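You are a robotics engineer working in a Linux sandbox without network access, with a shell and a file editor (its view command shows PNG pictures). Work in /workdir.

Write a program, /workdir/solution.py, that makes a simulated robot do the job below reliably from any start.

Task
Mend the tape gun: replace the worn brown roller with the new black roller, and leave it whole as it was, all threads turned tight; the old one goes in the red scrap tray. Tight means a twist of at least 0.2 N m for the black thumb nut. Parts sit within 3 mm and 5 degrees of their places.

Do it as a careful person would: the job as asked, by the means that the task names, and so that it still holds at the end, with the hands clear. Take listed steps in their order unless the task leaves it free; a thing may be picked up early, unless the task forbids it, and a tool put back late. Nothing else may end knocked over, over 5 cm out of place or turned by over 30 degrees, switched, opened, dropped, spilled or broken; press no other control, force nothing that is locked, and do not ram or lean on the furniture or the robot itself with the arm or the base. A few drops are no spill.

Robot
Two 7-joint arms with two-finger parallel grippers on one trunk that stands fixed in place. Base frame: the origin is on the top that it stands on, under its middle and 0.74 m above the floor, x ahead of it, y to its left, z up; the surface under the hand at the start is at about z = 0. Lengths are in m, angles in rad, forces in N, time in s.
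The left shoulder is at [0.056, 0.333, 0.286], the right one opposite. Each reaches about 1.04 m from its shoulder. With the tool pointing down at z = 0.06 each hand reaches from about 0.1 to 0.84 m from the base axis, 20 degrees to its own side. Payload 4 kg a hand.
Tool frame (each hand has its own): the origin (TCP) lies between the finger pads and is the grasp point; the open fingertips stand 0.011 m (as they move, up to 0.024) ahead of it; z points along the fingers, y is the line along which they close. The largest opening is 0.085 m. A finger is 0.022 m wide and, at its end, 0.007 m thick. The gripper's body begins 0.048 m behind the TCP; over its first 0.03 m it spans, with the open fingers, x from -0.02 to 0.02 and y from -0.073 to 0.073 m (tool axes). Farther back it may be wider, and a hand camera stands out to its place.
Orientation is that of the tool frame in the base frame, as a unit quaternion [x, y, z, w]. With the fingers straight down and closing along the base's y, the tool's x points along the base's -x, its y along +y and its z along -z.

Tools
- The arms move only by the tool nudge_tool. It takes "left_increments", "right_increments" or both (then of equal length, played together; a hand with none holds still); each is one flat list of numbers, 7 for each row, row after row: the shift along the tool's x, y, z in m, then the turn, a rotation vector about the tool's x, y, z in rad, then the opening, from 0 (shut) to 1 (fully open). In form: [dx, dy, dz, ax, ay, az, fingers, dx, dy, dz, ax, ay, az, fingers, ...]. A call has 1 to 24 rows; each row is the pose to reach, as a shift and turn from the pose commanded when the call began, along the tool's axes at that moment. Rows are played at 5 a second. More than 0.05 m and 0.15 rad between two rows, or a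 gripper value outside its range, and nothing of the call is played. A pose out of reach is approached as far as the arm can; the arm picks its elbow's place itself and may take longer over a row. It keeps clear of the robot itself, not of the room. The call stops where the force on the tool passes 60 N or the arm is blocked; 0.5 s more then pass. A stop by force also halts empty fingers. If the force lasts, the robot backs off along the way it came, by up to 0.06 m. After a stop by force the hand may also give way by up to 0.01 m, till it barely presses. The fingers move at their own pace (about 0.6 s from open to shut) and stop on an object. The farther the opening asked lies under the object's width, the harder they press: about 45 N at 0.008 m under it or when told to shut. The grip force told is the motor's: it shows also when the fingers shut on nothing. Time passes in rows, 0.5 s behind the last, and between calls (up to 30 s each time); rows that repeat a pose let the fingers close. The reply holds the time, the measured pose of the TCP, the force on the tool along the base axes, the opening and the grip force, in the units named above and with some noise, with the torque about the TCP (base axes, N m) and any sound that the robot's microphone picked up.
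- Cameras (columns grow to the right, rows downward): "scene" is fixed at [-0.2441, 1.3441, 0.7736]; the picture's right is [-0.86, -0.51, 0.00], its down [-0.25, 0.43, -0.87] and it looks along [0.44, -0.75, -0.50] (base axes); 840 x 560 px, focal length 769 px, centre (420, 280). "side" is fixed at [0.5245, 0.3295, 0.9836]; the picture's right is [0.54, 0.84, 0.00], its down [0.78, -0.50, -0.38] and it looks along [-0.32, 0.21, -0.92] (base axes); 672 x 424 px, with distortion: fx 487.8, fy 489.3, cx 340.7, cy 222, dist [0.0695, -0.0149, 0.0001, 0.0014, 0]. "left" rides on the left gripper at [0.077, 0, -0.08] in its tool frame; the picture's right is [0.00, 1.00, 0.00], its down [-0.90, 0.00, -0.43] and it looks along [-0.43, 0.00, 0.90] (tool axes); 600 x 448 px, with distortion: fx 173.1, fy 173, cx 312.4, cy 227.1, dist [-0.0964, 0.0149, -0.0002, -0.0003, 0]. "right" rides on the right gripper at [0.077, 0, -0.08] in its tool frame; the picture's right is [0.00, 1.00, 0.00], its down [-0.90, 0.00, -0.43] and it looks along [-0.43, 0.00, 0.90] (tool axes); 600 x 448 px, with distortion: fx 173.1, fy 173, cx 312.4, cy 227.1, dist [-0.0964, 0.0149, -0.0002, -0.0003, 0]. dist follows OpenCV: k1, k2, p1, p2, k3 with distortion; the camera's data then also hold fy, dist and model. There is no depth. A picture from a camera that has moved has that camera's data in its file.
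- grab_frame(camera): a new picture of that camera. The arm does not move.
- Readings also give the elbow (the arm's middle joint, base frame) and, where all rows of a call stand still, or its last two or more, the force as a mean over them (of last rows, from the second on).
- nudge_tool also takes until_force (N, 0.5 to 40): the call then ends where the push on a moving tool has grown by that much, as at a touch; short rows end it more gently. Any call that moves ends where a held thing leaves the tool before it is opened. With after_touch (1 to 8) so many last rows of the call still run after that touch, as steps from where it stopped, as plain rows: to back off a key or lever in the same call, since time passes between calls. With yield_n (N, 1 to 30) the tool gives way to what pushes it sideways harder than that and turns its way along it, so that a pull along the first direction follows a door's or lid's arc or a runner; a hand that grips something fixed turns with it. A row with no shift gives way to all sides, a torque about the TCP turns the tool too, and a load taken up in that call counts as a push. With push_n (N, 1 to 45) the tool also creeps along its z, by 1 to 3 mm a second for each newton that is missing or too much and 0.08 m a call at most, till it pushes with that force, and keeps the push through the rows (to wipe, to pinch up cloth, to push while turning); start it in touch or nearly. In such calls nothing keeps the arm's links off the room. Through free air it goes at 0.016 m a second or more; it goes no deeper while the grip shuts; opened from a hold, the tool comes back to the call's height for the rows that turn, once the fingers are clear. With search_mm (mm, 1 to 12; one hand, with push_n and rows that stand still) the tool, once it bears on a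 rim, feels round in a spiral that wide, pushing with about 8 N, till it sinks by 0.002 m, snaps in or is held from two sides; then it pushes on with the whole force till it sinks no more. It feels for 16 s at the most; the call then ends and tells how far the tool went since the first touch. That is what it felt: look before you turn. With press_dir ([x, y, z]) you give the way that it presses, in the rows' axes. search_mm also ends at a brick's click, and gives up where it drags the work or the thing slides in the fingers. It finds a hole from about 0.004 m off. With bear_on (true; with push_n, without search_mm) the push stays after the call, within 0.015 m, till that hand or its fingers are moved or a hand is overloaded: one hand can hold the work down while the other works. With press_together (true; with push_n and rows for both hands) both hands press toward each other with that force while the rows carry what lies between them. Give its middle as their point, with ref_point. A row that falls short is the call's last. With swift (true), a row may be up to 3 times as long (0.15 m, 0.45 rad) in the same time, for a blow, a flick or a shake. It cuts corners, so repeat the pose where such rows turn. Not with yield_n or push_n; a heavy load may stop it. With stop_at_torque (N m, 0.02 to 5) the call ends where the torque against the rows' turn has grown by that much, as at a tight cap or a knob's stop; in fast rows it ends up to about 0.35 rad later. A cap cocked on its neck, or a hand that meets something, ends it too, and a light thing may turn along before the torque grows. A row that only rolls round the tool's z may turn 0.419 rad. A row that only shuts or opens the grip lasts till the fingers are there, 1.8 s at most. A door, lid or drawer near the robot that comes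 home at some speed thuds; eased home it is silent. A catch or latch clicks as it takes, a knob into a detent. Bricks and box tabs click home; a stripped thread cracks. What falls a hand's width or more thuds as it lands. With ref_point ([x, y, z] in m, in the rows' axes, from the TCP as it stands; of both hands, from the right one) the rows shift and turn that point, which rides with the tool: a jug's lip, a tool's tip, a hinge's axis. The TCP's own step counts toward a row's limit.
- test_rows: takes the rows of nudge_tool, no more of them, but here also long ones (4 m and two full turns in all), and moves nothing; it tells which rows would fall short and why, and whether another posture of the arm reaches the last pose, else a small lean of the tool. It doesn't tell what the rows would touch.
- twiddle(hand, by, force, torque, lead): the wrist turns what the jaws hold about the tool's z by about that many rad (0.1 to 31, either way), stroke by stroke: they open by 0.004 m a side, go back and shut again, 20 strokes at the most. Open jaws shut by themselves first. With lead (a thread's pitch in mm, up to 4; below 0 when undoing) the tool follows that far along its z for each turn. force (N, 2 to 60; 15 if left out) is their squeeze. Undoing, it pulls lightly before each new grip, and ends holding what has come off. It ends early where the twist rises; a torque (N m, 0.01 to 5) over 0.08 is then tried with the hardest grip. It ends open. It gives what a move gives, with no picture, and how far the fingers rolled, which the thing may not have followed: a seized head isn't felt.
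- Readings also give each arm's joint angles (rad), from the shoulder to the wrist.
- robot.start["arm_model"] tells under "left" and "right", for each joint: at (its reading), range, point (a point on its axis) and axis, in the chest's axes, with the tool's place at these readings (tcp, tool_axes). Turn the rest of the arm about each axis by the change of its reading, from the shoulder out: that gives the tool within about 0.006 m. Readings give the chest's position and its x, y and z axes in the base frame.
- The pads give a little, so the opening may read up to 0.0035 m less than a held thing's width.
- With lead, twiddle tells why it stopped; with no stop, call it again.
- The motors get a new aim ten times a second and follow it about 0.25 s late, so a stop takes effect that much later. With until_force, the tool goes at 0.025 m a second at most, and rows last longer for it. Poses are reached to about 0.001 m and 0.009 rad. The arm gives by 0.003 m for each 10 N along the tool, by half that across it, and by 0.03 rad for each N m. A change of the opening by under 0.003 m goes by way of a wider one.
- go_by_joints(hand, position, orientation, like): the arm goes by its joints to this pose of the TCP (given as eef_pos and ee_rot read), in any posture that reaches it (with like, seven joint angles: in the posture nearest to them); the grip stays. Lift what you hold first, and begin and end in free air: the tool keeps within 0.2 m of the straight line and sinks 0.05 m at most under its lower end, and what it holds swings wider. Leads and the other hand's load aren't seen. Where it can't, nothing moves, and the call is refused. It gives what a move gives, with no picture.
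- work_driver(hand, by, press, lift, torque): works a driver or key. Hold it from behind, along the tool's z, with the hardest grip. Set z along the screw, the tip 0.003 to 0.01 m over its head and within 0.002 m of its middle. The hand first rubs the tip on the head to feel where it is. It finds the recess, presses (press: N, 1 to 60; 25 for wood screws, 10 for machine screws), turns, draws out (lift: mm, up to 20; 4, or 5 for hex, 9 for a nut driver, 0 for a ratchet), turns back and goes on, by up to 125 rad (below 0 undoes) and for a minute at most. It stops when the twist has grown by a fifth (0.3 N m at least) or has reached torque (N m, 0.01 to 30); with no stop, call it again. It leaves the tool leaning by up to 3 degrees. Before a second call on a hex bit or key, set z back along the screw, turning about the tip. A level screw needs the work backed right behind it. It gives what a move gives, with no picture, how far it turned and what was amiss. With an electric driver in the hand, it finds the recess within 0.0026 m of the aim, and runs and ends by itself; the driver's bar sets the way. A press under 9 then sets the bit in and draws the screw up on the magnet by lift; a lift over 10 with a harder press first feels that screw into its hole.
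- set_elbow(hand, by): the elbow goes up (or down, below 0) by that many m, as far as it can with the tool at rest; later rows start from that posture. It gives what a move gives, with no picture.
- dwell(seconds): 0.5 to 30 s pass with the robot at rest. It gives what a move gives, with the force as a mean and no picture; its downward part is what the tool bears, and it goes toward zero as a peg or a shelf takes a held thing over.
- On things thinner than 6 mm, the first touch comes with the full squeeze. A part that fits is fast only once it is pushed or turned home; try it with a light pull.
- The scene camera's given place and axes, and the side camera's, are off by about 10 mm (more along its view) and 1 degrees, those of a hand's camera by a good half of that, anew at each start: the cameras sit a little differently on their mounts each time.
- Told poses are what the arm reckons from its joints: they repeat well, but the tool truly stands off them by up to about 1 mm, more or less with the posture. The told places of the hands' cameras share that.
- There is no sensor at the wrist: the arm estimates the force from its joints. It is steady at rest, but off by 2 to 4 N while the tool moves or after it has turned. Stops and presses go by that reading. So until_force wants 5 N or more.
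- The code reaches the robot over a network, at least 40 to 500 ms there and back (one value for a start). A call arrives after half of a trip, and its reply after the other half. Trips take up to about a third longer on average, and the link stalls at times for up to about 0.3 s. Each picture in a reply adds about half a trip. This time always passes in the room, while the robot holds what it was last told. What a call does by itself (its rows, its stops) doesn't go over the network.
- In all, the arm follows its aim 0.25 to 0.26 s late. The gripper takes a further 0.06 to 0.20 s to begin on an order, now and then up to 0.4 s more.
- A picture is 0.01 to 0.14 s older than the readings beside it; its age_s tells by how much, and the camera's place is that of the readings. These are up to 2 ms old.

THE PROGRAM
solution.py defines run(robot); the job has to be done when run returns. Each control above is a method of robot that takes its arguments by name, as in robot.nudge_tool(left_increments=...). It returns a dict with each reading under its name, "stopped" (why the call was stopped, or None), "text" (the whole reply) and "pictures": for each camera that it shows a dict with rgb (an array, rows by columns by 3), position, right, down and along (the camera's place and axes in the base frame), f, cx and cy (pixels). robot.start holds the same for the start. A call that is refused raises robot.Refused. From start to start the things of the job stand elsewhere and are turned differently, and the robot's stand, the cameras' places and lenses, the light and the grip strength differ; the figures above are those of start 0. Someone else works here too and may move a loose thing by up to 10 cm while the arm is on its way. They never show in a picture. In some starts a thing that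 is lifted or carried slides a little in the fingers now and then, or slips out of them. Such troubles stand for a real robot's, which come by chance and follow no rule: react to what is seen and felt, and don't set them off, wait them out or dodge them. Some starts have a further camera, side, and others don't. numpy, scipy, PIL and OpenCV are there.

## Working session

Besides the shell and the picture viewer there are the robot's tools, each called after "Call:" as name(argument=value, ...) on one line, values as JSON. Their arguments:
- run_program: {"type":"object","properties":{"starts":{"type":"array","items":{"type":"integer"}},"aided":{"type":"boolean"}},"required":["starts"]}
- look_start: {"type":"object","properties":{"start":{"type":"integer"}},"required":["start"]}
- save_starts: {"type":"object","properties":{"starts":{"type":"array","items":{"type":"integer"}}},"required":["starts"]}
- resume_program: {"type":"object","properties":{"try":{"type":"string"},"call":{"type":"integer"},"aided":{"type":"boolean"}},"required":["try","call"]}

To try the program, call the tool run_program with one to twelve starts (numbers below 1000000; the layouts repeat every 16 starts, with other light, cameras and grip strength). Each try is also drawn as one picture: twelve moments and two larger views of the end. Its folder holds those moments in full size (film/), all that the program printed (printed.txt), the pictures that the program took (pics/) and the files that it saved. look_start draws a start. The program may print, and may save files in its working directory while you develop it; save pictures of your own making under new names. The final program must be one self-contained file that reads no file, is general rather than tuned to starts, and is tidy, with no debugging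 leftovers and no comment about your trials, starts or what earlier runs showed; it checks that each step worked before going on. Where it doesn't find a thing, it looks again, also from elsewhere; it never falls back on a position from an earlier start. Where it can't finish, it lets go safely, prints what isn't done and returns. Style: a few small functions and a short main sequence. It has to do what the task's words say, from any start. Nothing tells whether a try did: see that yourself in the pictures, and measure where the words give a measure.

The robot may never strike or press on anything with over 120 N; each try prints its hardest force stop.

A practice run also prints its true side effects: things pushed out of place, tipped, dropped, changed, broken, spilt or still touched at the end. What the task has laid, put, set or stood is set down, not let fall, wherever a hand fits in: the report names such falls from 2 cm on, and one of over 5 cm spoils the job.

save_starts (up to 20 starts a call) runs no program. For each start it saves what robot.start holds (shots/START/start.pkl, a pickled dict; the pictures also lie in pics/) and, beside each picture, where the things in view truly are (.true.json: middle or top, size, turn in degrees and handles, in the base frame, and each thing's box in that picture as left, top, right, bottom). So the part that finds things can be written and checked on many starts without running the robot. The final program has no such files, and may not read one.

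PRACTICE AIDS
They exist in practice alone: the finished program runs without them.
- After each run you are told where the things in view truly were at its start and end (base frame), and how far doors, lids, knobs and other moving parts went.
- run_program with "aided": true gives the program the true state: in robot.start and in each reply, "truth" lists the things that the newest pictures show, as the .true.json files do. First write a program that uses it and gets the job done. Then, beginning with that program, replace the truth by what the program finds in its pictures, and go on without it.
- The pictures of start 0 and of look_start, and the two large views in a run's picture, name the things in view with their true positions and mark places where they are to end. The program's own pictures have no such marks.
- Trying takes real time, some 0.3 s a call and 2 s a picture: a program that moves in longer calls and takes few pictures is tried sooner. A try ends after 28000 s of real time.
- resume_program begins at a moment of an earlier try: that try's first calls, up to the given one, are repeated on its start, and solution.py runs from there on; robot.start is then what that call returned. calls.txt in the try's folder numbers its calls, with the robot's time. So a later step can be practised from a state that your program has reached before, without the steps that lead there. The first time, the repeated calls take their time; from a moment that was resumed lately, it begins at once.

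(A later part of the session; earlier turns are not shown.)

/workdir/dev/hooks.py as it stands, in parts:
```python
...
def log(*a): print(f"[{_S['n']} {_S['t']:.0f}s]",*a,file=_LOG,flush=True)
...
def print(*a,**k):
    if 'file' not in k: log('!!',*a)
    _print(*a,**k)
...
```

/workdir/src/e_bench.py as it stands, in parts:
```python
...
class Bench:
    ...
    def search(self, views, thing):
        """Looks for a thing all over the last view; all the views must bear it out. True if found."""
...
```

```bash
cd /workdir && cat > dev/gunpath.py <<'E'
import sys,re
for r in sys.argv[1:]:
    n,s=r.split('_'); out=[]; last=None
    for l in open(f'runs/{int(n):03d}_start{s}/log.txt'):
        m=re.search(r'STEP (\w+)|(SLIDE) |(USE \w+)|(WRENCH)',l)
        if m: out.append('|'+[g for g in m.groups() if g][0][:9].replace('WRENCH','w'))
        m=re.search(r'p(\d+) fit tape gun xyc (\S+) \((\S+) (\S+) \S+\) (\S+)d',l)
        if m and float(m[2])>0.6:
            v=[float(x) for x in m.groups()[2:]]
            if last is None or max(abs(a-b) for a,b in zip(v,last))>3: out.append(f'p{m[1]}({v[0]:.0f},{v[1]:.0f},{v[2]:.0f})'); last=v
    print(r,' '.join(out).replace('|w |w','|ww').replace('w |w','ww'))
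E
python dev/gunpath.py 27_77 27_66 27_73 27_78; python dev/show.py 3 27_77:319 27_65:128,129,131 27_67:141,142
```

```text
27_77 |unscrew |USE left p5(234,98,-4) p6(232,105,-4) |w p37(234,109,-5) p40(238,111,-6) |unscreww p76(242,115,-6) |set_aside |set_aside p108(239,115,-4) |scrap |put_on |put_on p129(238,111,-2) |put_on |screw_on p157(233,113,-5) |screw_on p171(235,109,-6) p178(235,115,-12) p187(237,113,-15) |tighten |wwwww p252(233,115,-25) |w |tighten |wwwww p316(238,109,-34) |w |put_back |SLIDE |SLIDE |SLIDE p328(233,106,-5) |withdraw
27_66 |unscrew |USE right p5(141,115,-4) p6(136,111,-4) |w p35(140,111,-4) p39(135,108,-1) p44(133,104,2) p45(130,100,4) p50(129,95,7) p51(133,95,7) |unscreww p74(129,97,9) p83(128,96,13) p89(122,93,13) |set_aside |set_aside |scrap |put_on |put_on |put_on |screw_on |screw_on p169(121,97,11) p181(126,91,12) p184(128,94,11) p188(130,89,2) p192(135,94,1) |tighten |wwwww p255(129,96,-7) |w |tighten |wwwww p317(134,99,-12) |w |put_back |withdraw
27_73 |unscrew |USE right p5(168,114,-9) p6(164,113,-9) |w p36(169,118,-10) p40(172,118,-9) p48(178,116,-7) p49(172,114,-5) p50(177,112,-5) |unscreww p70(180,113,-4) p75(173,108,-2) p82(168,103,2) p87(162,97,5) |set_aside |set_aside |scrap |put_on |put_on |put_on |screw_on p148(158,106,6) |screw_on p183(160,99,7) p196(164,96,7) |tighten p202(165,100,6) |wwwww p261(160,100,0) |w |tighten |wwwww p325(164,103,-3) p328(163,99,-3) |w p329(170,102,-10) |w |put_back |withdraw
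27_78 |unscrew |USE right p5(167,160,-0) |SLIDE p24(166,144,-2) p33(166,147,-3) |w p40(167,144,-1) p50(170,144,2) p60(172,145,5) |unscreww p84(170,142,8) p87(165,138,9) p98(159,131,13) |set_aside |set_aside |scrap |put_on |put_on p137(158,128,15) |put_on |screw_on |screw_on p175(161,128,13) p194(166,124,14) |tighten |wwwww p259(160,125,7) |w |tighten |wwwww p323(167,127,-1) |w |put_back |SLIDE p327(165,163,-1) |withdraw
```

View /workdir/v/a.png

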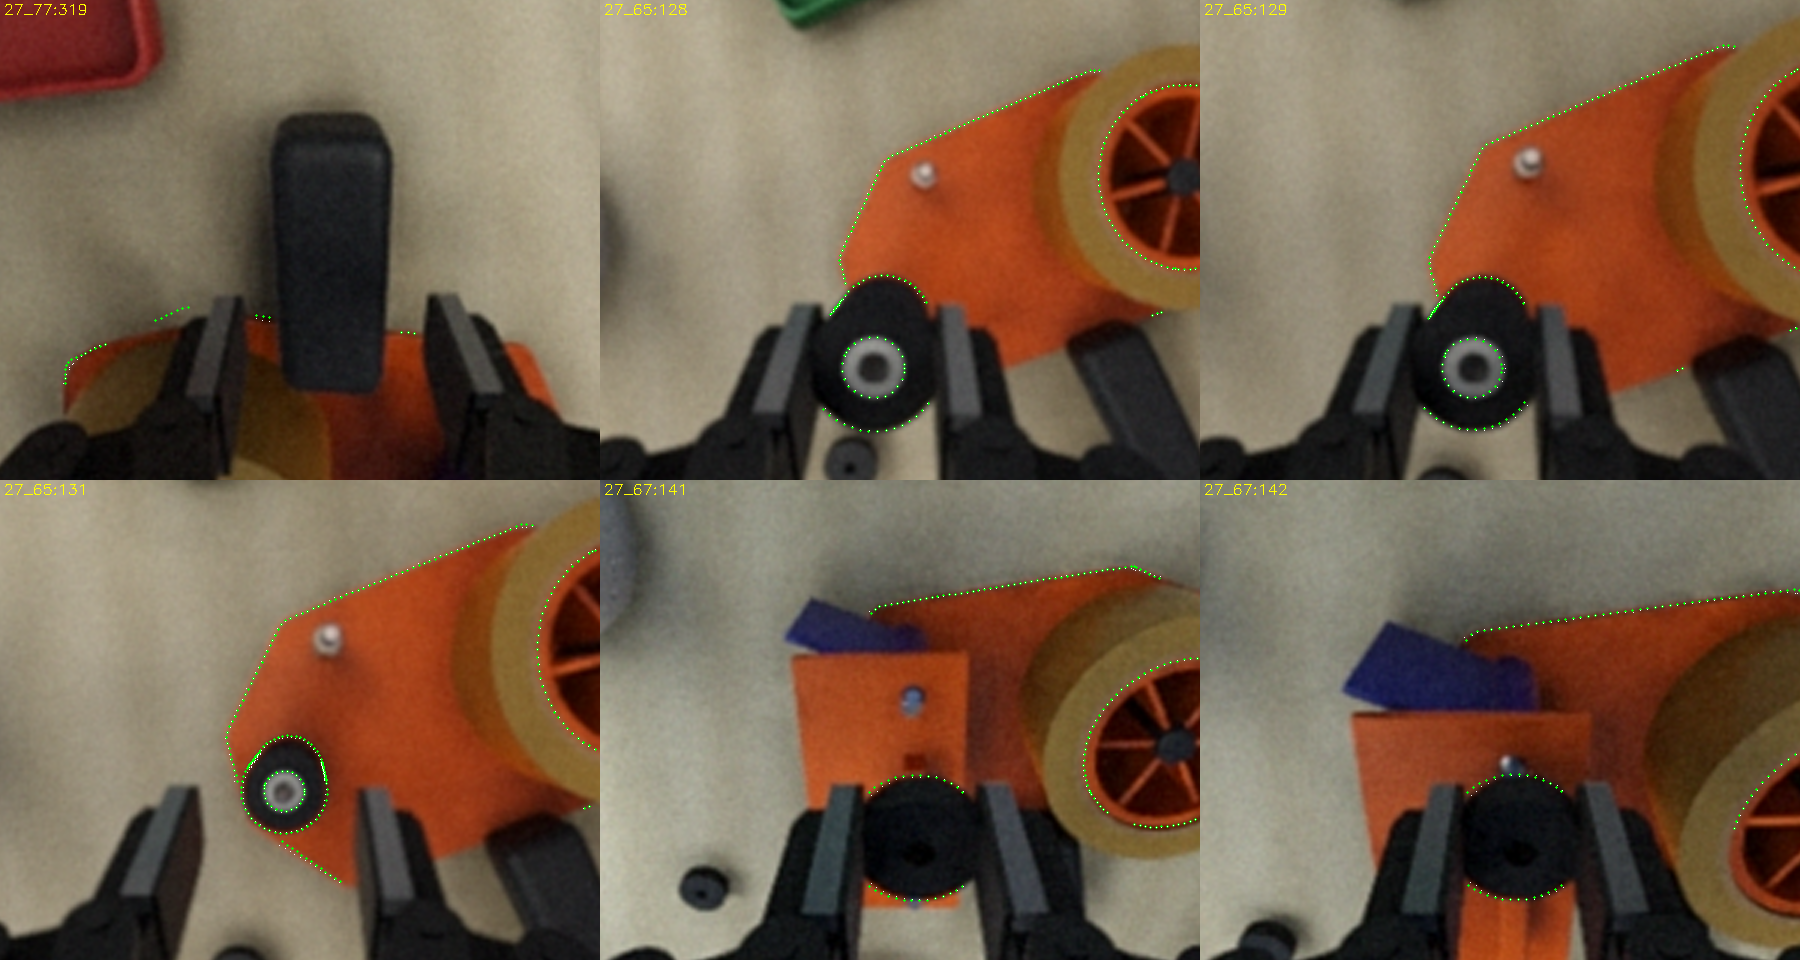

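```bash
cd /workdir && wc -l src/* && cat src/a_geometry.py src/b_things.py
```

```text
  116 src/a_geometry.py
  107 src/b_things.py
  227 src/c_vision.py
  131 src/d_hand.py
  163 src/e_bench.py
  493 src/f_job.py
 1237 total
"""Mends the tape gun: takes off its thumb nuts, cover and guard, puts the worn roller in the scrap
tray, fits the new roller, puts everything back and tightens the nuts.

Things are found by their colour and measured by fitting the outline of a simple model to the
pictures of the hand's camera. Lengths are in m and angles in rad, unless said otherwise.
"""
import copy
from functools import cached_property
from itertools import islice, pairwise, product
from operator import itemgetter

import cv2
import numpy as np
from scipy import ndimage
from scipy.optimize import least_squares
from scipy.spatial.transform import Rotation

MM, DEG = 0.001, np.pi / 180
inv, norm, first = np.linalg.inv, np.linalg.norm, itemgetter(0)


class Trouble(Exception):
    """A step did not go as expected; it is begun again from what is seen then."""


# ---------------------------------------------------------------- poses (4 x 4 matrices)

def pose(x=0.0, y=0.0, z=0.0, rx=0.0, ry=0.0, rz=0.0):
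    T = np.eye(4)
    T[:3, 3] = x, y, z
    T[:3, :3] = cv2.Rodrigues(np.array([rx, ry, rz], float))[0]
    return T


def parts_of(T):
    """The shift and the rotation vector of a pose."""
    return np.r_[T[:3, 3], Rotation.from_matrix(T[:3, :3]).as_rotvec()]


def apply(T, points):
    return np.asarray(points) @ T[:3, :3].T + T[:3, 3]


def raised(T, height):
    return pose(z=height) @ T


def heading_of(T):
    return np.arctan2(T[1, 0], T[0, 0])


def upright(T):
    return T[2, 2] > 0.9


def wrap(angle):
    return (angle + np.pi) % (2 * np.pi) - np.pi


def nearby(T, limit):
    """The pose shifted about the bench by up to limit, the least shift first."""
    steps = np.arange(-limit, limit + MM, 10 * MM)
    return (pose(x, y) @ T for x, y in sorted(((x, y) for x in steps for y in steps), key=norm))


# ---------------------------------------------------------------- shapes

class Prism:
    """A convex prism of one colour: an anticlockwise outline between two heights, in mm."""

    def __init__(self, outline, low, high, colour=None):
        xy = np.array(outline, float) * MM
        n = len(xy)
        i, j = np.arange(n), (np.arange(n) + 1) % n
        out = (xy[j] - xy) @ [[0, -1], [1, 0]]
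        out /= norm(out, axis=1)[:, None]
        self.colour = colour
        self.corners = np.r_[np.c_[xy, [low * MM] * n], np.c_[xy, [high * MM] * n]]
        self.normals = np.r_[np.c_[out, np.zeros(n)], [[0, 0, -1], [0, 0, 1]]]
        self.offsets = np.r_[(out * xy).sum(1), -low * MM, high * MM]
        # Each edge: its two corners, then the faces to its left and right.
        self.edges = np.r_[np.c_[i, j, i, [n] * n], np.c_[i + n, j + n, [n + 1] * n, i],
                           np.c_[j, j + n, i, j]]

    def shifted(self, shift):
        twin = copy.copy(self)
        twin.corners, twin.offsets = self.corners + shift, self.offsets + self.normals @ shift
        return twin

    def silhouette(self, eye):
        """Points along the outline as seen from eye, and the outward directions there."""
        facing = self.normals @ eye > self.offsets
        edges = self.edges[facing[self.edges[:, 2]] != facing[self.edges[:, 3]]]
        a, b = self.corners[edges[:, 0]], self.corners[edges[:, 1]]
        out = np.cross(b - a, eye - a) * np.where(facing[edges[:, 2]], 1, -1)[:, None]
        counts = np.ceil(norm(b - a, axis=1) / (2.5 * MM)).astype(int)
        k = np.repeat(np.arange(len(edges)), counts)
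        along = np.concatenate([(np.arange(c) + 0.5) / c for c in counts])[:, None]
        return a[k] + (b - a)[k] * along, (out / norm(out, axis=1)[:, None])[k]

    def crossing(self, eye, points, margin=0.0):
        """Where each ray from eye through a point enters (the point is at 1); inf if it misses."""
        room = self.offsets + margin * (self.normals[:, 2] == 0) - self.normals @ eye
        rate = (points - eye) @ self.normals.T + 1e-12
        enter = np.where(rate < 0, room / rate, 0).max(1)
        leave = np.where(rate > 0, room / rate, np.inf).min(1)
        return np.where(enter < leave, enter, np.inf)


def disc(x, y, radius, sides=24):
    angles = np.arange(sides) * 2 * np.pi / sides
    return np.c_[np.cos(angles), np.sin(angles)] * radius / np.cos(np.pi / sides) + [x, y]


def box(x0, x1, y0, y1):
    return [(x0, y0), (x1, y0), (x1, y1), (x0, y1)]


# ---------------------------------------------------------------- the things of the job

PERCH = 59 * MM  # about how high a thing lies that has fallen onto the gun


class Thing:
    """A rigid thing and where it was last seen. Its first prism bears its main colour."""

    def __init__(self, name, shape, symmetry=1):
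        self.name, self.shape, self.colour, self.pose = name, shape, shape[0].colour, None
        self.symmetry = symmetry  # it looks the same in so many turns about its z

    def corners(self):
        return np.concatenate([prism.corners for prism in self.shape])

    def contains(self, points, margin):
        local = apply(inv(self.pose), points)
        return np.any([(local @ p.normals.T < p.offsets + margin).all(1) for p in self.shape], 0)

    def resting(self, T, floor=0.0):
        return raised(T, floor - apply(T, self.corners())[:, 2].min())

    def attitudes(self):
        return [np.eye(4)]


class Part(Thing):
    """A part of the gun. In mm: its seat in the gun's frame, the height of the pins it goes over,
    the point where it is gripped, its width there, the fingers' opening to take it, and the length
    of its thread. Unless turn says otherwise, the fingers close along its y."""

    def __init__(self, name, shape, seat, pins, grip, width, opening, thread=0, turn=0,
                 symmetry=1, sides=()):
        super().__init__(name, shape, symmetry)
        self.seat, self.rise = pose(*np.multiply(seat, MM)), (pins - seat[2]) * MM
        self.grip, self.width, self.opening = np.multiply(grip, MM), width * MM, opening * MM
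        self.thread, self.turn = thread * MM, turn
        self.sides = sides  # the directions in its frame that point down when it has fallen over
        self.mounted = None  # its pose in the gun's frame while it is on the gun

    @property
    def height(self):
        return self.mounted[2, 3] - self.seat[2, 3]

    def attitudes(self):
        """The ways in which it can rest: on the bench, upright first, or on top of the gun."""
        turns = [Rotation.align_vectors([0, 0, -1], side)[0].as_rotvec() for side in self.sides]
        return [np.eye(4), *(self.resting(pose(0, 0, 0, *turn)) for turn in turns), pose(z=PERCH)]


def tape_gun():
    """The bare gun. Its frame: on the bench between the two studs, x toward the tape roll."""
    plate = [(-48.0, 17.5), (-48.0, -17.5), (-14.0, -57.5), (116.9, -48.4), (159.8, -12.9),
             (159.8, 44.7), (94.6, 74.3), (-14.0, 57.5)]
    handle = [(45, -47), (63, -131), (95, -124), (77, -40)]
    pins = [Prism(disc(*at, 8), 4, top, 'steel')
            for *at, top in ((0, 42, 4, 71), (0, -42, 4, 71), (-26, -2, 3, 60))]
    return Thing('tape gun', [Prism(plate, 0, 4, 'orange'), Prism(handle, 0, 34, 'dark'), *pins,
                              Prism(disc(102.1, 14.2, 53.5), 4, 50.4, 'tan'),
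                              Prism(disc(102.1, 14.2, 37.1, 48), 50.5, 50.6, 'orange')])


def thumb_nut(y):
    shape = [Prism(disc(0, 0, 12.9), 3.3, 12.9, 'black'), Prism(disc(0, 0, 7, 8), 0, 3.3, 'dark')]
    return Part('thumb nut', shape, seat=(0, y, 59), pins=71.5, grip=(0, 0, 8.5), width=24,
                opening=35, thread=5.7, symmetry=8, sides=[(1, 0, 0)])


def side_cover():
    shape = [Prism(box(-40, 18, -56, 56), 0, 4, 'orange'), Prism(box(-4, 4, -20, 20), 4, 16, 'orange')]
    shape += [Prism(disc(x, y, 3.7, 12), 4.1, 4.2, 'hole') for x, y in ((0, 42), (0, -42), (-26, -2))]
    return Part('side cover', shape, seat=(0, 0, 55), pins=71.5, grip=(0, 0, 13), width=8,
                opening=19, turn=90 * DEG)


def blue_guard():
    flap = [(-41, 61.3), (-6.5, 44.5), (-5, 47.5), (-39.5, 64.3)]
    walls = box(-2, 2, -40, 40), disc(0, 42, 8.3), disc(0, -42, 8.3), flap
    shape = [Prism(wall, 0, 51, 'blue') for wall in walls] + [Prism(box(-18, 2, -22, 18), 47, 51, 'blue')]
    return Part('blue guard', shape, seat=(0, 0, 4), pins=71.5, grip=(-17, -2, 46), width=40,
                opening=48, sides=[(1, 0, 0), (-0.95, -0.3, 0.04)])


def roller(name, colour):
    shape = [Prism(disc(0, 0, 13.85), 0, 46, colour), Prism(disc(0, 0, 6.5), 46.1, 46.2, 'white')]
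    return Part(name, shape, seat=(-26, -2, 4), pins=60, grip=(0, 0, 32), width=28,
                opening=39, symmetry=24, sides=[(1, 0, 0)])


def scrap_tray():
    half = np.array([(64, -44), (64, 44), (59, 49), (-59, 49)])
    return Thing('red scrap tray', [Prism(np.r_[half, -half], 0, 22, 'red')], 2)


def gripper(tool, width, spare=1):
    """The hand's own fingers and body, with some mm to spare."""
    gap = width / MM / 2
    tip = 25 - 13 * (gap / 42.5) ** 2.5
    links = ((gap - spare / 2, gap + 7 + 2 * spare, -16, tip), (gap + 4, gap + 24, -20, tip - 18),
             (min(gap, 16) - 1, gap + 45, -48, -16))
    fingers = [Prism(box(-11 - spare, 11 + spare, *span), low, high, 'dark')
               for inner, outer, low, high in links for span in ((inner, outer), (-outer, -inner))]
    hand = Thing('hand', [*fingers, Prism(box(-22, 22, -75, 75), -80, -46, 'dark')])
    hand.pose = tool
    return hand
```

```bash
cd /workdir && cat src/c_vision.py src/d_hand.py
```

```text
# ---------------------------------------------------------------- seeing

# Weights of red, green and blue under which a colour stands out from its surroundings.
CONTRAST = {'orange': (1, -1, 0), 'red': (0.5, -1, 0), 'hole': (-1, 1, 0), 'blue': (-0.5, -0.5, 1),
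            'black': (-0.5, -0.5, 0), 'brown': (-1.5, 0.5, 0), 'white': (0.3, 0.3, 0.4)}
# Ranges of hue (degrees), saturation and brightness, once the bench is scaled to BENCH_RGB.
COLOURS = {'bench': (15, 65, 0.13, 0.40, 105, 999), 'brown': (15, 65, 0.25, 0.55, 45, 150),
           'tan': (28, 60, 0.55, 1, 60, 999), 'orange': (6, 28, 0.5, 1, 45, 999),
           'red': (-20, 6, 0.45, 1, 45, 999), 'green': (95, 170, 0.35, 1, 35, 999),
           'blue': (-135, -30, 0.22, 1, 35, 999), 'black': (-180, 180, 0, 0.5, 0, 85)}
GROUNDS = 'bench', 'brown', 'red', 'green', 'orange'  # what a thing can stand on; shade looks brown
BENCH_RGB = np.array([200, 182, 150])
CELL, CORNER = 2 * MM, np.array([-0.1, -1.1])
BENCH = np.pad(np.moveaxis(np.mgrid[:500, :1100], 0, -1) * CELL + CORNER, ((0, 0), (0, 0), (0, 1)))
SEEN, SURE = 0.55, 0.77  # the share of its outline that a thing must show where expected, and elsewhere
BLEED = 0.5  # pixels by which all of a thing's edges may show too far in or out
FLAT = (10 * MM, 10 * MM, 0, 0, 0, 10 * DEG)  # how a thing that stands on the bench may be off
ON_PINS = (0.2 * MM, 0.2 * MM, 5 * MM, 0, 0, 0)  # and one that is on its pins


class View:
    """A picture and its camera. A hand's camera shares that hand's mount correction."""

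    def __init__(self, picture, mount=np.eye(4), blinds=()):
        self.lens, self.mount, self.blinds = picture, mount, list(blinds)
        self.told = np.eye(4)
        self.told[:3] = np.transpose([picture[key] for key in ('right', 'down', 'along', 'position')])
        self.rgb = cv2.GaussianBlur(picture['rgb'].astype(np.float32), (0, 0), 0.6)
        rgb = self.sample(self.pixels(BENCH[75:350:6, 250:950:6])).reshape(-1, 3)
        rgb = rgb[rgb.min(1) > 35]
        warmth = rgb[:, 0] / rgb[:, 2]
        if len(rgb) > 20:
            self.rgb *= BENCH_RGB / np.median(rgb[warmth >= np.median(warmth)], 0)

    @property
    def eye(self):
        return (self.told @ self.mount)[:3, 3]

    def pixels(self, points):
        lens = self.lens
        k1, k2, p1, p2, k3 = lens.get('dist', np.zeros(5))
        local = apply(inv(self.told @ self.mount), points)
        x, y = np.moveaxis(np.clip(local[..., :2] / np.maximum(local[..., 2:], MM), -2.6, 2.6), -1, 0)
        r = x * x + y * y
        gain = np.maximum(1 + r * (k1 + r * (k2 + r * k3)), 0.7)
        u = x * gain + 2 * p1 * x * y + p2 * (r + 2 * x * x)
        v = y * gain + 2 * p2 * x * y + p1 * (r + 2 * y * y)
        return np.stack([lens['f'] * u + lens['cx'], lens.get('fy', lens['f']) * v + lens['cy']], -1)

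    def sample(self, pixels):
        """The picture's values at a table of pixels; nan outside it."""
        values = cv2.remap(self.rgb, pixels.astype(np.float32), None, cv2.INTER_CUBIC)
        inside = (pixels > 2) & (pixels < np.array(self.rgb.shape[1::-1]) - 3)
        return np.where(inside.all(-1, keepdims=True), np.maximum(values, 1), np.nan)

    def colours(self, points):
        """For each colour, at which of a table of points the picture shows it."""
        rgb = self.sample(self.pixels(points))
        hue, saturation, value = np.moveaxis(cv2.cvtColor(rgb, cv2.COLOR_RGB2HSV), -1, 0)
        hue = (hue + 180) % 360 - 180
        masks = {name: (h0 <= hue) & (hue < h1) & (s0 <= saturation) & (saturation <= s1)
                 & (v0 <= value) & (value < v1) for name, (h0, h1, s0, s1, v0, v1) in COLOURS.items()}
        black = masks['black'] | (value < 30)
        return {**masks, 'black': black, 'dark': black, 'any': value > 0}

    @cached_property
    def map(self):
        """The picture's colours, cast onto the cells of the bench."""
        return self.colours(BENCH)

    def cells(self, points):
        """The cells of the bench that lie behind these points."""
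        eye = self.eye
        behind = eye[:2] + (points[:, :2] - eye[:2]) * eye[2] / np.maximum(eye[2] - points[:, 2:], 0.01)
        return np.round((behind - CORNER) / CELL).astype(np.int32)

    def paint(self, prisms):
        """Draws prisms, each with its pose and its shade, onto the cells of the bench."""
        canvas = np.zeros(BENCH.shape[:2], np.uint8)
        for prism, T, shade in prisms:
            hull = cv2.convexHull(self.cells(apply(T, prism.corners))[:, ::-1].copy())
            cv2.fillConvexPoly(canvas, hull, int(shade))
        return canvas

    def cover(self, things):
        """The cells of the bench that these things hide."""
        return self.paint((prism, thing.pose, 1) for thing in things for prism in thing.shape) > 0


def at_cells(values, points):
    cells = np.clip((points[:, :2] - CORNER) / CELL, 0, np.array(values.shape) - 1).astype(int)
    return values[cells[:, 0], cells[:, 1]]


def grown(mask, cells):
    return cv2.dilate(np.uint8(mask), np.ones((2 * cells + 1,) * 2)) > 0


def broad(mask, cells):
    """The mask without its narrow parts."""
    return grown(~grown(~mask, cells), cells)


def distance_from(mask):
    return ndimage.distance_transform_edt(~mask) * CELL


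def overlap(mask, stencil):
    """How many cells of the mask the stencil covers, for each shift of the stencil."""
    return cv2.filter2D(np.float32(mask), -1, np.float32(stencil), borderType=cv2.BORDER_CONSTANT)


def candidates(view, thing, others, rest=np.eye(4)):
    """Poses, resting as given, in which the thing would explain a patch of its colour; with scores."""
    hidden = view.paint((prism, other.pose, 1) for other in others + view.blinds for prism in other.shape
                        if prism.colour == thing.colour or other.pose[2, 3] + prism.corners[-1, 2] > 0.03)
    seen = view.map['any'] & ~grown(hidden, 2)
    clutter = seen & ~np.any([view.map[colour] for colour in GROUNDS if colour != thing.colour], 0)
    patches, _ = ndimage.label(grown(view.map[thing.colour] & seen, 1))
    corners = apply(rest, thing.corners())
    middle, span = (corners.min(0) + corners.max(0)) / 2, norm(np.ptp(corners, axis=0)) / CELL
    layers = sorted(thing.shape, key=lambda prism: apply(rest, prism.corners)[:, 2].max())
    shades = {colour: shade for shade, colour in enumerate({prism.colour for prism in layers}, 1)}
    for label, window in enumerate(ndimage.find_objects(patches), 1):
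        cells = np.argwhere(patches[window] == label) + [window[0].start, window[1].start]
        if not 0.05 < len(cells) / span ** 2 < 3:
            continue
        behind = np.r_[cells.mean(0) * CELL + CORNER, 0]
        centre = behind + (view.eye - behind) * middle[2] / view.eye[2]
        near = tuple(slice(max(int(cell - span), 0), int(cell + span)) for cell in cells.mean(0))
        scored = []
        for turn in np.arange(0, 360 / (thing.symmetry if upright(rest) else 1), 15) * DEG:
            T = pose(*centre, rz=turn) @ pose(*-middle) @ rest
            drawn = view.paint((prism, T, shades[prism.colour]) for prism in layers)[near]
            alike = sum(overlap(view.map[colour][near] & seen[near], drawn == shade)
                        for colour, shade in shades.items() if colour in view.map)
            shown = np.maximum(overlap(seen[near], drawn > 0), 0.7 * np.count_nonzero(drawn))
            score = alike / (1 + shown + overlap(clutter[near], grown(drawn, 5) & (drawn == 0)))
            shift = np.unravel_index(score.argmax(), score.shape) - np.array(score.shape) // 2
            scored.append((score.max(), pose(*shift * CELL * (1 - middle[2] / view.eye[2])) @ T))
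        yield from (found for found in sorted(scored, key=first)[-2:] if found[0] > 0.45)


def floor_under(view, thing, T):
    """The height that a thing stands at: that of the bench, or of a tray's floor or the gun's plate."""
    corners = apply(T, thing.corners())
    around = view.colours((corners * 1.8 - corners.mean(0) * 0.8)[None] * [1, 1, 0])
    higher = sum(around[colour].sum() for colour in ('red', 'green', 'orange') if colour != thing.colour)
    return 4 * MM if higher > around['bench'].sum() else 0.0


def visible_outline(view, thing, T, others):
    """The points of the outline that should show as edges, their outward ways and their contrasts."""
    eye = apply(inv(T), view.eye)
    outlines = [(prism, *prism.silhouette(eye)) for prism in thing.shape if prism.colour in CONTRAST]
    owners = np.array([prism for prism, points, _ in outlines for _ in points])
    points, out = (np.concatenate([outline[i] for outline in outlines]) for i in (1, 2))
    depth, backdrop = np.full(len(points), np.inf), np.full(len(points), None)
    for shape, U in [(thing.shape, T), *((other.shape, other.pose) for other in others + view.blinds)]:
        for prism in shape:
            enter = prism.crossing(apply(inv(U), view.eye), apply(inv(U) @ T, points), 1.5 * MM)
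            nearer = (enter < depth) & (owners != prism)
            depth[nearer], backdrop[nearer] = enter[nearer], prism.colour
    keep = (depth > 0.99) & (backdrop != [prism.colour for prism in owners])
    return points[keep], out[keep], np.array([CONTRAST[prism.colour] for prism in owners])[keep]


def match_edges(view, thing, T, others, reach):
    """Outline points, the way across the outline, and the edge found within reach pixels (or nan)."""
    points, out, contrast = visible_outline(view, thing, T, others)
    if not len(points):
        return points, np.zeros((0, 2)), np.zeros((0, 2))
    along = np.cross(out, points - apply(inv(T), view.eye))
    at = view.pixels(apply(T, points))
    across = (view.pixels(apply(T, points + along * MM)) - at) @ [[0, 1], [-1, 0]]
    across /= norm(across, axis=1)[:, None] + 1e-12
    steps = np.arange(-reach - 1, reach + 1.01, 0.125)
    rgb = view.sample(at[:, None] + across[:, None] * steps[:, None])
    level = (rgb * contrast[:, None]).sum(2)
    shown = rgb.max((1, 2)) > 70  # neither outside the picture nor lost in the dark
    fall = (level[:, :-16] - level[:, 16:])[shown]
    best = fall.argmax(1)
    sharp = (fall.max(1) > 15) & (best > 0) & (best < fall.shape[1] - 1)
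    offset = np.where(sharp, steps[best + 8], np.nan)
    return points[shown], across[shown], at[shown] + across[shown] * offset[:, None]


def fit(views, thing, T, others, spread=FLAT, frame=None, mount_spread=(0,) * 6, reaches=(6, 3, 2)):
    """Moves the pose T, within about spread along the frame's axes, till the outline lies on the
    pictures' edges. Returns the share of the outline that does, and the pose."""
    frame = pose(*T[:3, 3]) if frame is None else frame
    spread, mount = np.r_[spread, mount_spread, BLEED], views[0].mount
    told, free = mount.copy(), np.zeros(np.count_nonzero(spread))

    def moved(values):
        change = np.zeros(len(spread))
        change[spread > 0] = values * spread[spread > 0]
        mount[:] = told @ pose(*change[6:12])
        return frame @ pose(*change[:6]) @ inv(frame) @ T

    def misses(values):
        U = moved(values)
        off = [((view.pixels(apply(U, points)) - edge) * across).sum(1)
               for view, (points, across, edge) in zip(views, matches)]
        return np.nan_to_num(np.concatenate(off) + BLEED * values[-1], nan=9)

    def costs(values):
        off = misses(values) * 5 / reach
        return np.r_[np.sign(off) * np.sqrt(np.log1p(off ** 2)), 1.5 * values]

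    for reach in reaches:
        matches = [match_edges(view, thing, moved(free), others, reach) for view in views]
        free = least_squares(costs, free, max_nfev=25).x
    off = misses(free)
    return np.sum(abs(off) < 1.0) / max(len(off), 8), moved(free)


def track(views, thing, T, others, reaches=(6, 3, 2)):
    """Fits a thing that rests near T. Returns the share of its outline that is seen, and its pose."""
    spread = np.multiply(FLAT, [1] * 5 + [thing.symmetry <= 2 or not upright(T)])
    if T[2, 3] - thing.resting(T)[2, 3] > PERCH / 2:
        spread[2:5] = np.multiply((8 * MM, 6 * DEG, 6 * DEG), len(views) > 1)
    elif isinstance(thing, Part):
        T = thing.resting(T, floor_under(views[-1], thing, T))
    return fit(views, thing, T, others, spread, reaches=reaches)


# ---------------------------------------------------------------- a hand

HIGH, LOOKOUT = 0.15, 0.33  # heights of the TCP for carrying and for looking around
PAD = 18 * MM  # how far ahead of the TCP a thing is gripped


def facing(point, heading, lean=0.0):
    """The tool gripping a point from above, its camera toward heading and raised by lean."""
    return pose(*point, rz=heading) @ pose(ry=-lean) @ pose(rx=np.pi) @ pose(z=-PAD)


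def at_height(T, height):
    return raised(T, max(height - T[2, 3], 0))


class Hand:
    def __init__(self, robot, side):
        self.robot, self.side, self.sign = robot, side, 1 if side == 'left' else -1
        self.shoulder = np.array([0.06, 0.33 * self.sign, 0.286])
        self.reply, self.opening = robot.start, 0.085
        self.home = self.anchor = self.pose  # where it began, and where it last turned a nut
        self.mount, self.calibrated = np.eye(4), False  # how the camera truly sits, against what is told
        self.across = None  # its heading in the gun's frame for the work on the nuts
        self.part, self.hold = None, None  # what it carries, and that part's pose in the tool frame

    def reading(self, name):
        return self.reply[f'{self.side}_{name}']

    @property
    def pose(self):
        return pose(*self.reading('eef_pos'), *Rotation.from_quat(self.reading('ee_rot')).as_rotvec())

    def view(self):
        picture = self.robot.grab_frame(camera=self.side)['pictures'][self.side]
        return View(picture, self.mount, [gripper(self.pose, self.reading('width'))])

    def bearing(self, T):
        x, y = T[:2, 3] - self.shoulder[:2]
        return np.arctan2(y, x)

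    def roll(self, tool):
        """About how far the wrist is rolled from the middle of its range."""
        return wrap(heading_of(tool) - self.bearing(tool))

    def slack(self, tool):
        """By about how much a tool pose is in reach and clear of the other arm and the mast."""
        stretch = norm(apply(tool, [0, 0, -0.3095]) - self.shoulder)
        body = apply(tool, [[0, 0, -0.08], [0.04, 0, -0.1], [0, 0, -0.3]])[:, :2]
        from_arm = norm(body - self.shoulder[:2] * [1, -1], axis=1) - [0.12, 0.13, 0.12]
        from_mast = norm(body, axis=1) - [0.075, 0.1, 0.075]
        return min(stretch - 0.245, 0.725 - stretch, *from_arm, *from_mast)

    def rows(self, steps):
        numbers = [[*parts_of(step), np.clip(opening / 0.085, 0, 1)] for step, opening in steps]
        return {f'{self.side}_increments': np.ravel(numbers).tolist()}

    def can_reach(self, *tools):
        """Whether the hand could travel to these poses, one after the other."""
        way = [T for start, end in pairwise((self.pose, *tools)) for T in (*self.route(start, end), end)]
        steps = [(inv(self.pose) @ T, 0.04) for T in way]
        return 'fall short' not in self.robot.test_rows(**self.rows(steps))['text']

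    def play(self, steps, **options):
        """Plays rows, each a change of pose and an opening, and checks what the hand carries."""
        self.reply = self.robot.nudge_tool(**self.rows(steps), **options)
        self.opening = steps[-1][1]
        part = self.part
        if part:
            part.pose = self.pose @ self.hold
            if self.reading('width') < part.width - 4 * MM:
                self.part = part.pose = None
                raise Trouble(f'the {part.name} slipped out of the fingers')

    def move(self, *targets, step=0.04, **options):
        """Goes straight through the targets. False if a touch that was asked for ended it."""
        for _ in range(6):
            start = here = self.pose
            path = []
            for index, target in enumerate(targets):
                change = parts_of(inv(here) @ target)
                count = int(max(norm(change[:3]) / step, norm(change[3:]) / 0.14)) + 1
                path += [(index, here @ pose(*change * (k + 1) / count)) for k in range(count)]
                here = target
            self.play([(inv(start) @ T, self.opening) for _, T in path[:24]], **options)
            if 'left the tool' in self.reply['text']:
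                continue
            if 'out of reach' in self.reply['text'] or self.reply['stopped'] and not options:
                raise Trouble(f'the {self.side} hand did not get where it was sent')
            if self.reply['stopped'] or len(path) <= 24:
                return not self.reply['stopped']
            targets = targets[path[24][0]:]
        raise Trouble(f'the {self.side} hand makes no headway')

    def route(self, start, end):
        """The way to above a tool pose: over everything on the bench, and round the robot."""
        start, end = at_height(start, HIGH), at_height(end, HIGH)
        middle = (start + end) / 2
        roll = (self.roll(start) + self.roll(end)) / 2
        halfway = facing(middle[:3, 3] - [0, 0, PAD], self.bearing(middle) + roll, middle[2, 0])
        least = min(self.slack(start), self.slack(end), 0.01) - MM
        return start, next((T for T in nearby(halfway, 0.1) if self.slack(T) > least), halfway), end

    def travel(self, tool):
        self.move(*self.route(self.pose, tool), step=0.025 if self.part else 0.04)

    def swing(self, tool):
        """Goes by the joints, high over the bench, into a plain elbow-up posture."""
        top = at_height(self.pose, 0.38)
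        self.move(next((T for T in nearby(top, 0.2) if self.slack(T) > 0), top))
        bearing, turn = -self.sign * self.bearing(tool), -self.sign * heading_of(tool)
        self.reply = self.robot.go_by_joints(
            hand=self.side, position=tool[:3, 3].tolist(),
            orientation=Rotation.from_matrix(tool[:3, :3]).as_quat().tolist(),
            like=[float(bearing), 0.5, 0.0, 1.4, 0.0, 1.2, float(wrap(turn - bearing))])

    def fingers(self, opening):
        self.play([(np.eye(4), opening)])

    def feel_round(self):
        """Presses the held part lightly down and moves it in a spiral till it sinks."""
        self.play([(np.eye(4), self.opening)] * 2, push_n=8, search_mm=3,
                  press_dir=(-self.pose[2, :3]).tolist())

    def let_go(self):
        self.part = None
        self.fingers(self.reading('width') + 10 * MM)

    def push(self):
        return self.reading('contact_force')[2]
```

```bash
cd /workdir && cat src/e_bench.py
```

```text
# ---------------------------------------------------------------- what is where on the bench

# Places to look from, in the gun's frame: x, y, the TCP's height and the camera's heading in degrees.
SEARCH_PLACES = ((0.03, -0.06), (0.03, 0.08), (0.03, 0.24), (0.12, 0.12, LOOKOUT, 90),
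                 (0.12, -0.1, LOOKOUT, 60), (0.03, -0.25), (0.1, -0.42))
SURVEY_PLACES = ((0.05, 0.15), (0.05, -0.2), (-0.03, -0.02))
CALIBRATION_PLACES = ((0.08, -0.04, 0.28, 90), (0.02, 0.12, 0.22, 10), (0, -0.12, 0.17, 0),
                      (0.13, -0.02, HIGH, 90), (0.07, -0.03, HIGH, 140), (0, -0.02, HIGH, 90))


class Bench:
    def __init__(self, robot):
        self.robot = robot
        self.hands = [Hand(robot, 'left'), Hand(robot, 'right')]  # the one that suits the gun comes first
        self.hand = None  # the one at work
        self.gun, self.tray = tape_gun(), scrap_tray()
        self.nuts, self.cover, self.guard = [thumb_nut(42), thumb_nut(-42)], side_cover(), blue_guard()
        self.old, self.new = roller('worn roller', 'brown'), roller('new roller', 'black')
        self.parts = [*self.nuts, self.cover, self.guard, self.old, self.new]
        for part in self.parts[:-1]:
            part.mounted = part.seat
        self.place = None  # where the gun stood when it was first touched
        self.headroom = np.ones(BENCH.shape[:2])  # for each cell, how far it is from anything tall
        self.room = None  # and how far from anything at all; None when that is out of date
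        self.blocked = []  # tool poses at which the fingers have met something in this step

    def others(self, thing):
        return [t for t in (self.gun, *self.parts) if t is not thing and t.pose is not None]

    def other_hand(self, hand):
        return next(other for other in self.hands if other is not hand)

    def whole_gun(self):
        return Thing(self.gun.name, self.gun.shape + [
            prism.shifted(part.mounted[:3, 3])
            for part in self.parts if part.mounted is not None for prism in part.shape])

    def note(self, thing, T):
        thing.pose = T
        for part in self.parts:
            if part.mounted is not None:
                part.pose = self.gun.pose @ part.mounted

    def vantage(self, x=0.03, y=0.0, z=LOOKOUT, heading=0):
        """A tool pose in reach near a place in the gun's frame."""
        tool = self.gun.pose @ facing((x, y, z - PAD), heading * DEG)
        return next((T for T in nearby(tool, 0.3) if self.hand.slack(T) > 0.025), tool)

    def unwind(self):
        """Swings the hand back over the gun if the arm's posture bars the straight way there."""
        if not self.hand.can_reach(self.vantage()):
            self.hand.swing(self.vantage())

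    def overviews(self, places=SEARCH_PLACES):
        self.unwind()
        for place in places:
            if self.hand.can_reach(self.vantage(*place)):
                self.hand.travel(self.vantage(*place))
                yield self.hand.view()

    def search(self, views, thing):
        """Looks for a thing all over the last view; all the views must bear it out. True if found."""
        model, others = thing, self.others(thing)
        if thing is self.gun:
            model, others = self.whole_gun(), [part for part in others if part.mounted is None]
        for rest in thing.attitudes():
            fits = [(score, *track(views, model, T, others, (10, 5, 3, 2)))
                    for score, T in candidates(views[-1], model, others, rest)
                    if norm((T - self.gun.pose)[:2, 3]) < (0.55 if rest[2, 3] < PERCH else 0.15)
                    and at_cells(self.headroom, T[None, :3, 3]) > 10 * MM]
            fits = [(score + share, T) for score, share, T in fits if share > (SURE if views[1:] else SEEN)]
            if fits:
                self.note(thing, max(fits, key=first)[1])
                return True
        return False

    def on_its_pins(self, views, part):
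        """Looks whether a lost part has dropped onto its own pins. True if so."""
        if part not in self.parts or part is self.new and self.old.mounted is not None:
            return False
        seat = raised(part.seat, part.thread)
        if fit(views, part, self.gun.pose @ seat, self.others(part), ON_PINS, reaches=(3, 2))[0] > SURE:
            part.mounted, part.pose = seat, self.gun.pose @ seat
        return part.mounted is not None

    def find(self, thing):
        """Searches for a thing in pairs of views, from one place after another."""
        thing.pose = thing.pose if thing is self.gun else None
        if not any(self.on_its_pins(pair, thing) or self.search(pair, thing)
                   for pair in pairwise(self.overviews())):
            raise Trouble(f'the {thing.name} is nowhere to be seen')

    def look(self, thing):
        """Measures a thing, and what the hand holds, from where the hand is. Returns the view."""
        view, before = self.hand.view(), thing.pose
        if self.hand.part:
            self.look_in_hand(view)
        share, T = track([view], thing, before, self.others(thing))
        if share < SEEN or norm((T - before)[:3, 3]) > 15 * MM:
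            self.room = None
            self.find(thing)
            raise Trouble(f'the {thing.name} was not seen where it had been')
        self.note(thing, T)
        return view

    def look_in_hand(self, view):
        hand, part = self.hand, self.hand.part
        pads = pose(*apply(hand.pose, [0, 0, PAD]), rz=heading_of(hand.pose))
        for scale, reaches in ((1, (4, 2, 2)), (4, (14, 8, 4, 2))):
            spread = scale * np.array([0.5 * MM, 0, 2 * MM, 0, 3 * DEG, 0])
            share, T = fit([view], part, part.pose, self.others(part), spread, pads, reaches=reaches)
            if share > SEEN:
                part.pose, hand.hold = T, inv(hand.pose) @ T
                return

    def park(self, hand):
        """Swings a hand aside, no nearer to the wall behind the bench than it stood at the start."""
        bearing = hand.bearing(hand.home) + hand.sign * 45 * DEG
        aside = pose(*hand.shoulder[:2], rz=bearing) @ facing((0.45, 0, 0.36), 0)
        rearward = self.gun.pose[:3, 0]
        hand.swing(pose(*rearward * min((hand.home - aside)[:3, 3] @ rearward, 0)) @ aside)

    def use(self, hand):
        """Parks the other hand, swings this one over the gun, and calibrates its camera if need be."""
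        if hand is not self.hand:
            self.park(self.other_hand(hand))
            self.hand = hand
            hand.swing(self.vantage())
            hand.fingers(0.036)
        self.unwind()
        if not hand.calibrated:
            self.calibrate(hand)

    def calibrate(self, hand):
        """Fits the gun's pose and the camera's mount to views from all round."""
        hand.mount[:], share = np.eye(4), 0
        views = list(islice((view for view in self.overviews() if self.search([view], self.gun)), 1))
        side = np.sign(across(hand, self.gun.pose))
        for view in self.overviews(np.multiply(CALIBRATION_PLACES, (1, side, 1, side)) if views else ()):
            views.append(view)
            share, T = fit(views, self.whole_gun(), self.gun.pose, [], FLAT,
                           mount_spread=[5 * MM] * 3 + [0.6 * DEG] * 3, reaches=(12, 8, 4, 2))
            self.note(self.gun, T)
        hand.calibrated = len(views) > 3 and share > SURE
        if not hand.calibrated:
            raise Trouble('the views of the tape gun do not agree')

    def survey(self, without=()):
        """Looks around and maps the bare bench, as it would be without the given things."""
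        bare, tall, seen = np.zeros((3, *BENCH.shape[:2]), bool)
        for view in self.overviews(SURVEY_PLACES):
            unknown = view.map['any'] & ~view.cover(self.others(None))
            bare |= broad(unknown & (view.map['bench'] | view.map['brown']), 2)
            bare |= grown(view.cover(without), 4)
            tall |= unknown & ~np.any([view.map[colour] for colour in (*GROUNDS, 'tan', 'black')], 0)
            seen |= view.map['any']
        areas, _ = ndimage.label(broad(~broad((tall | ~seen) & ~bare, 4), 15))
        if not areas.any():
            raise Trouble('the bench cannot be made out')
        self.headroom = distance_from(areas != np.bincount(areas[areas > 0]).argmax())
        self.room = distance_from(broad(~bare, 1))
```

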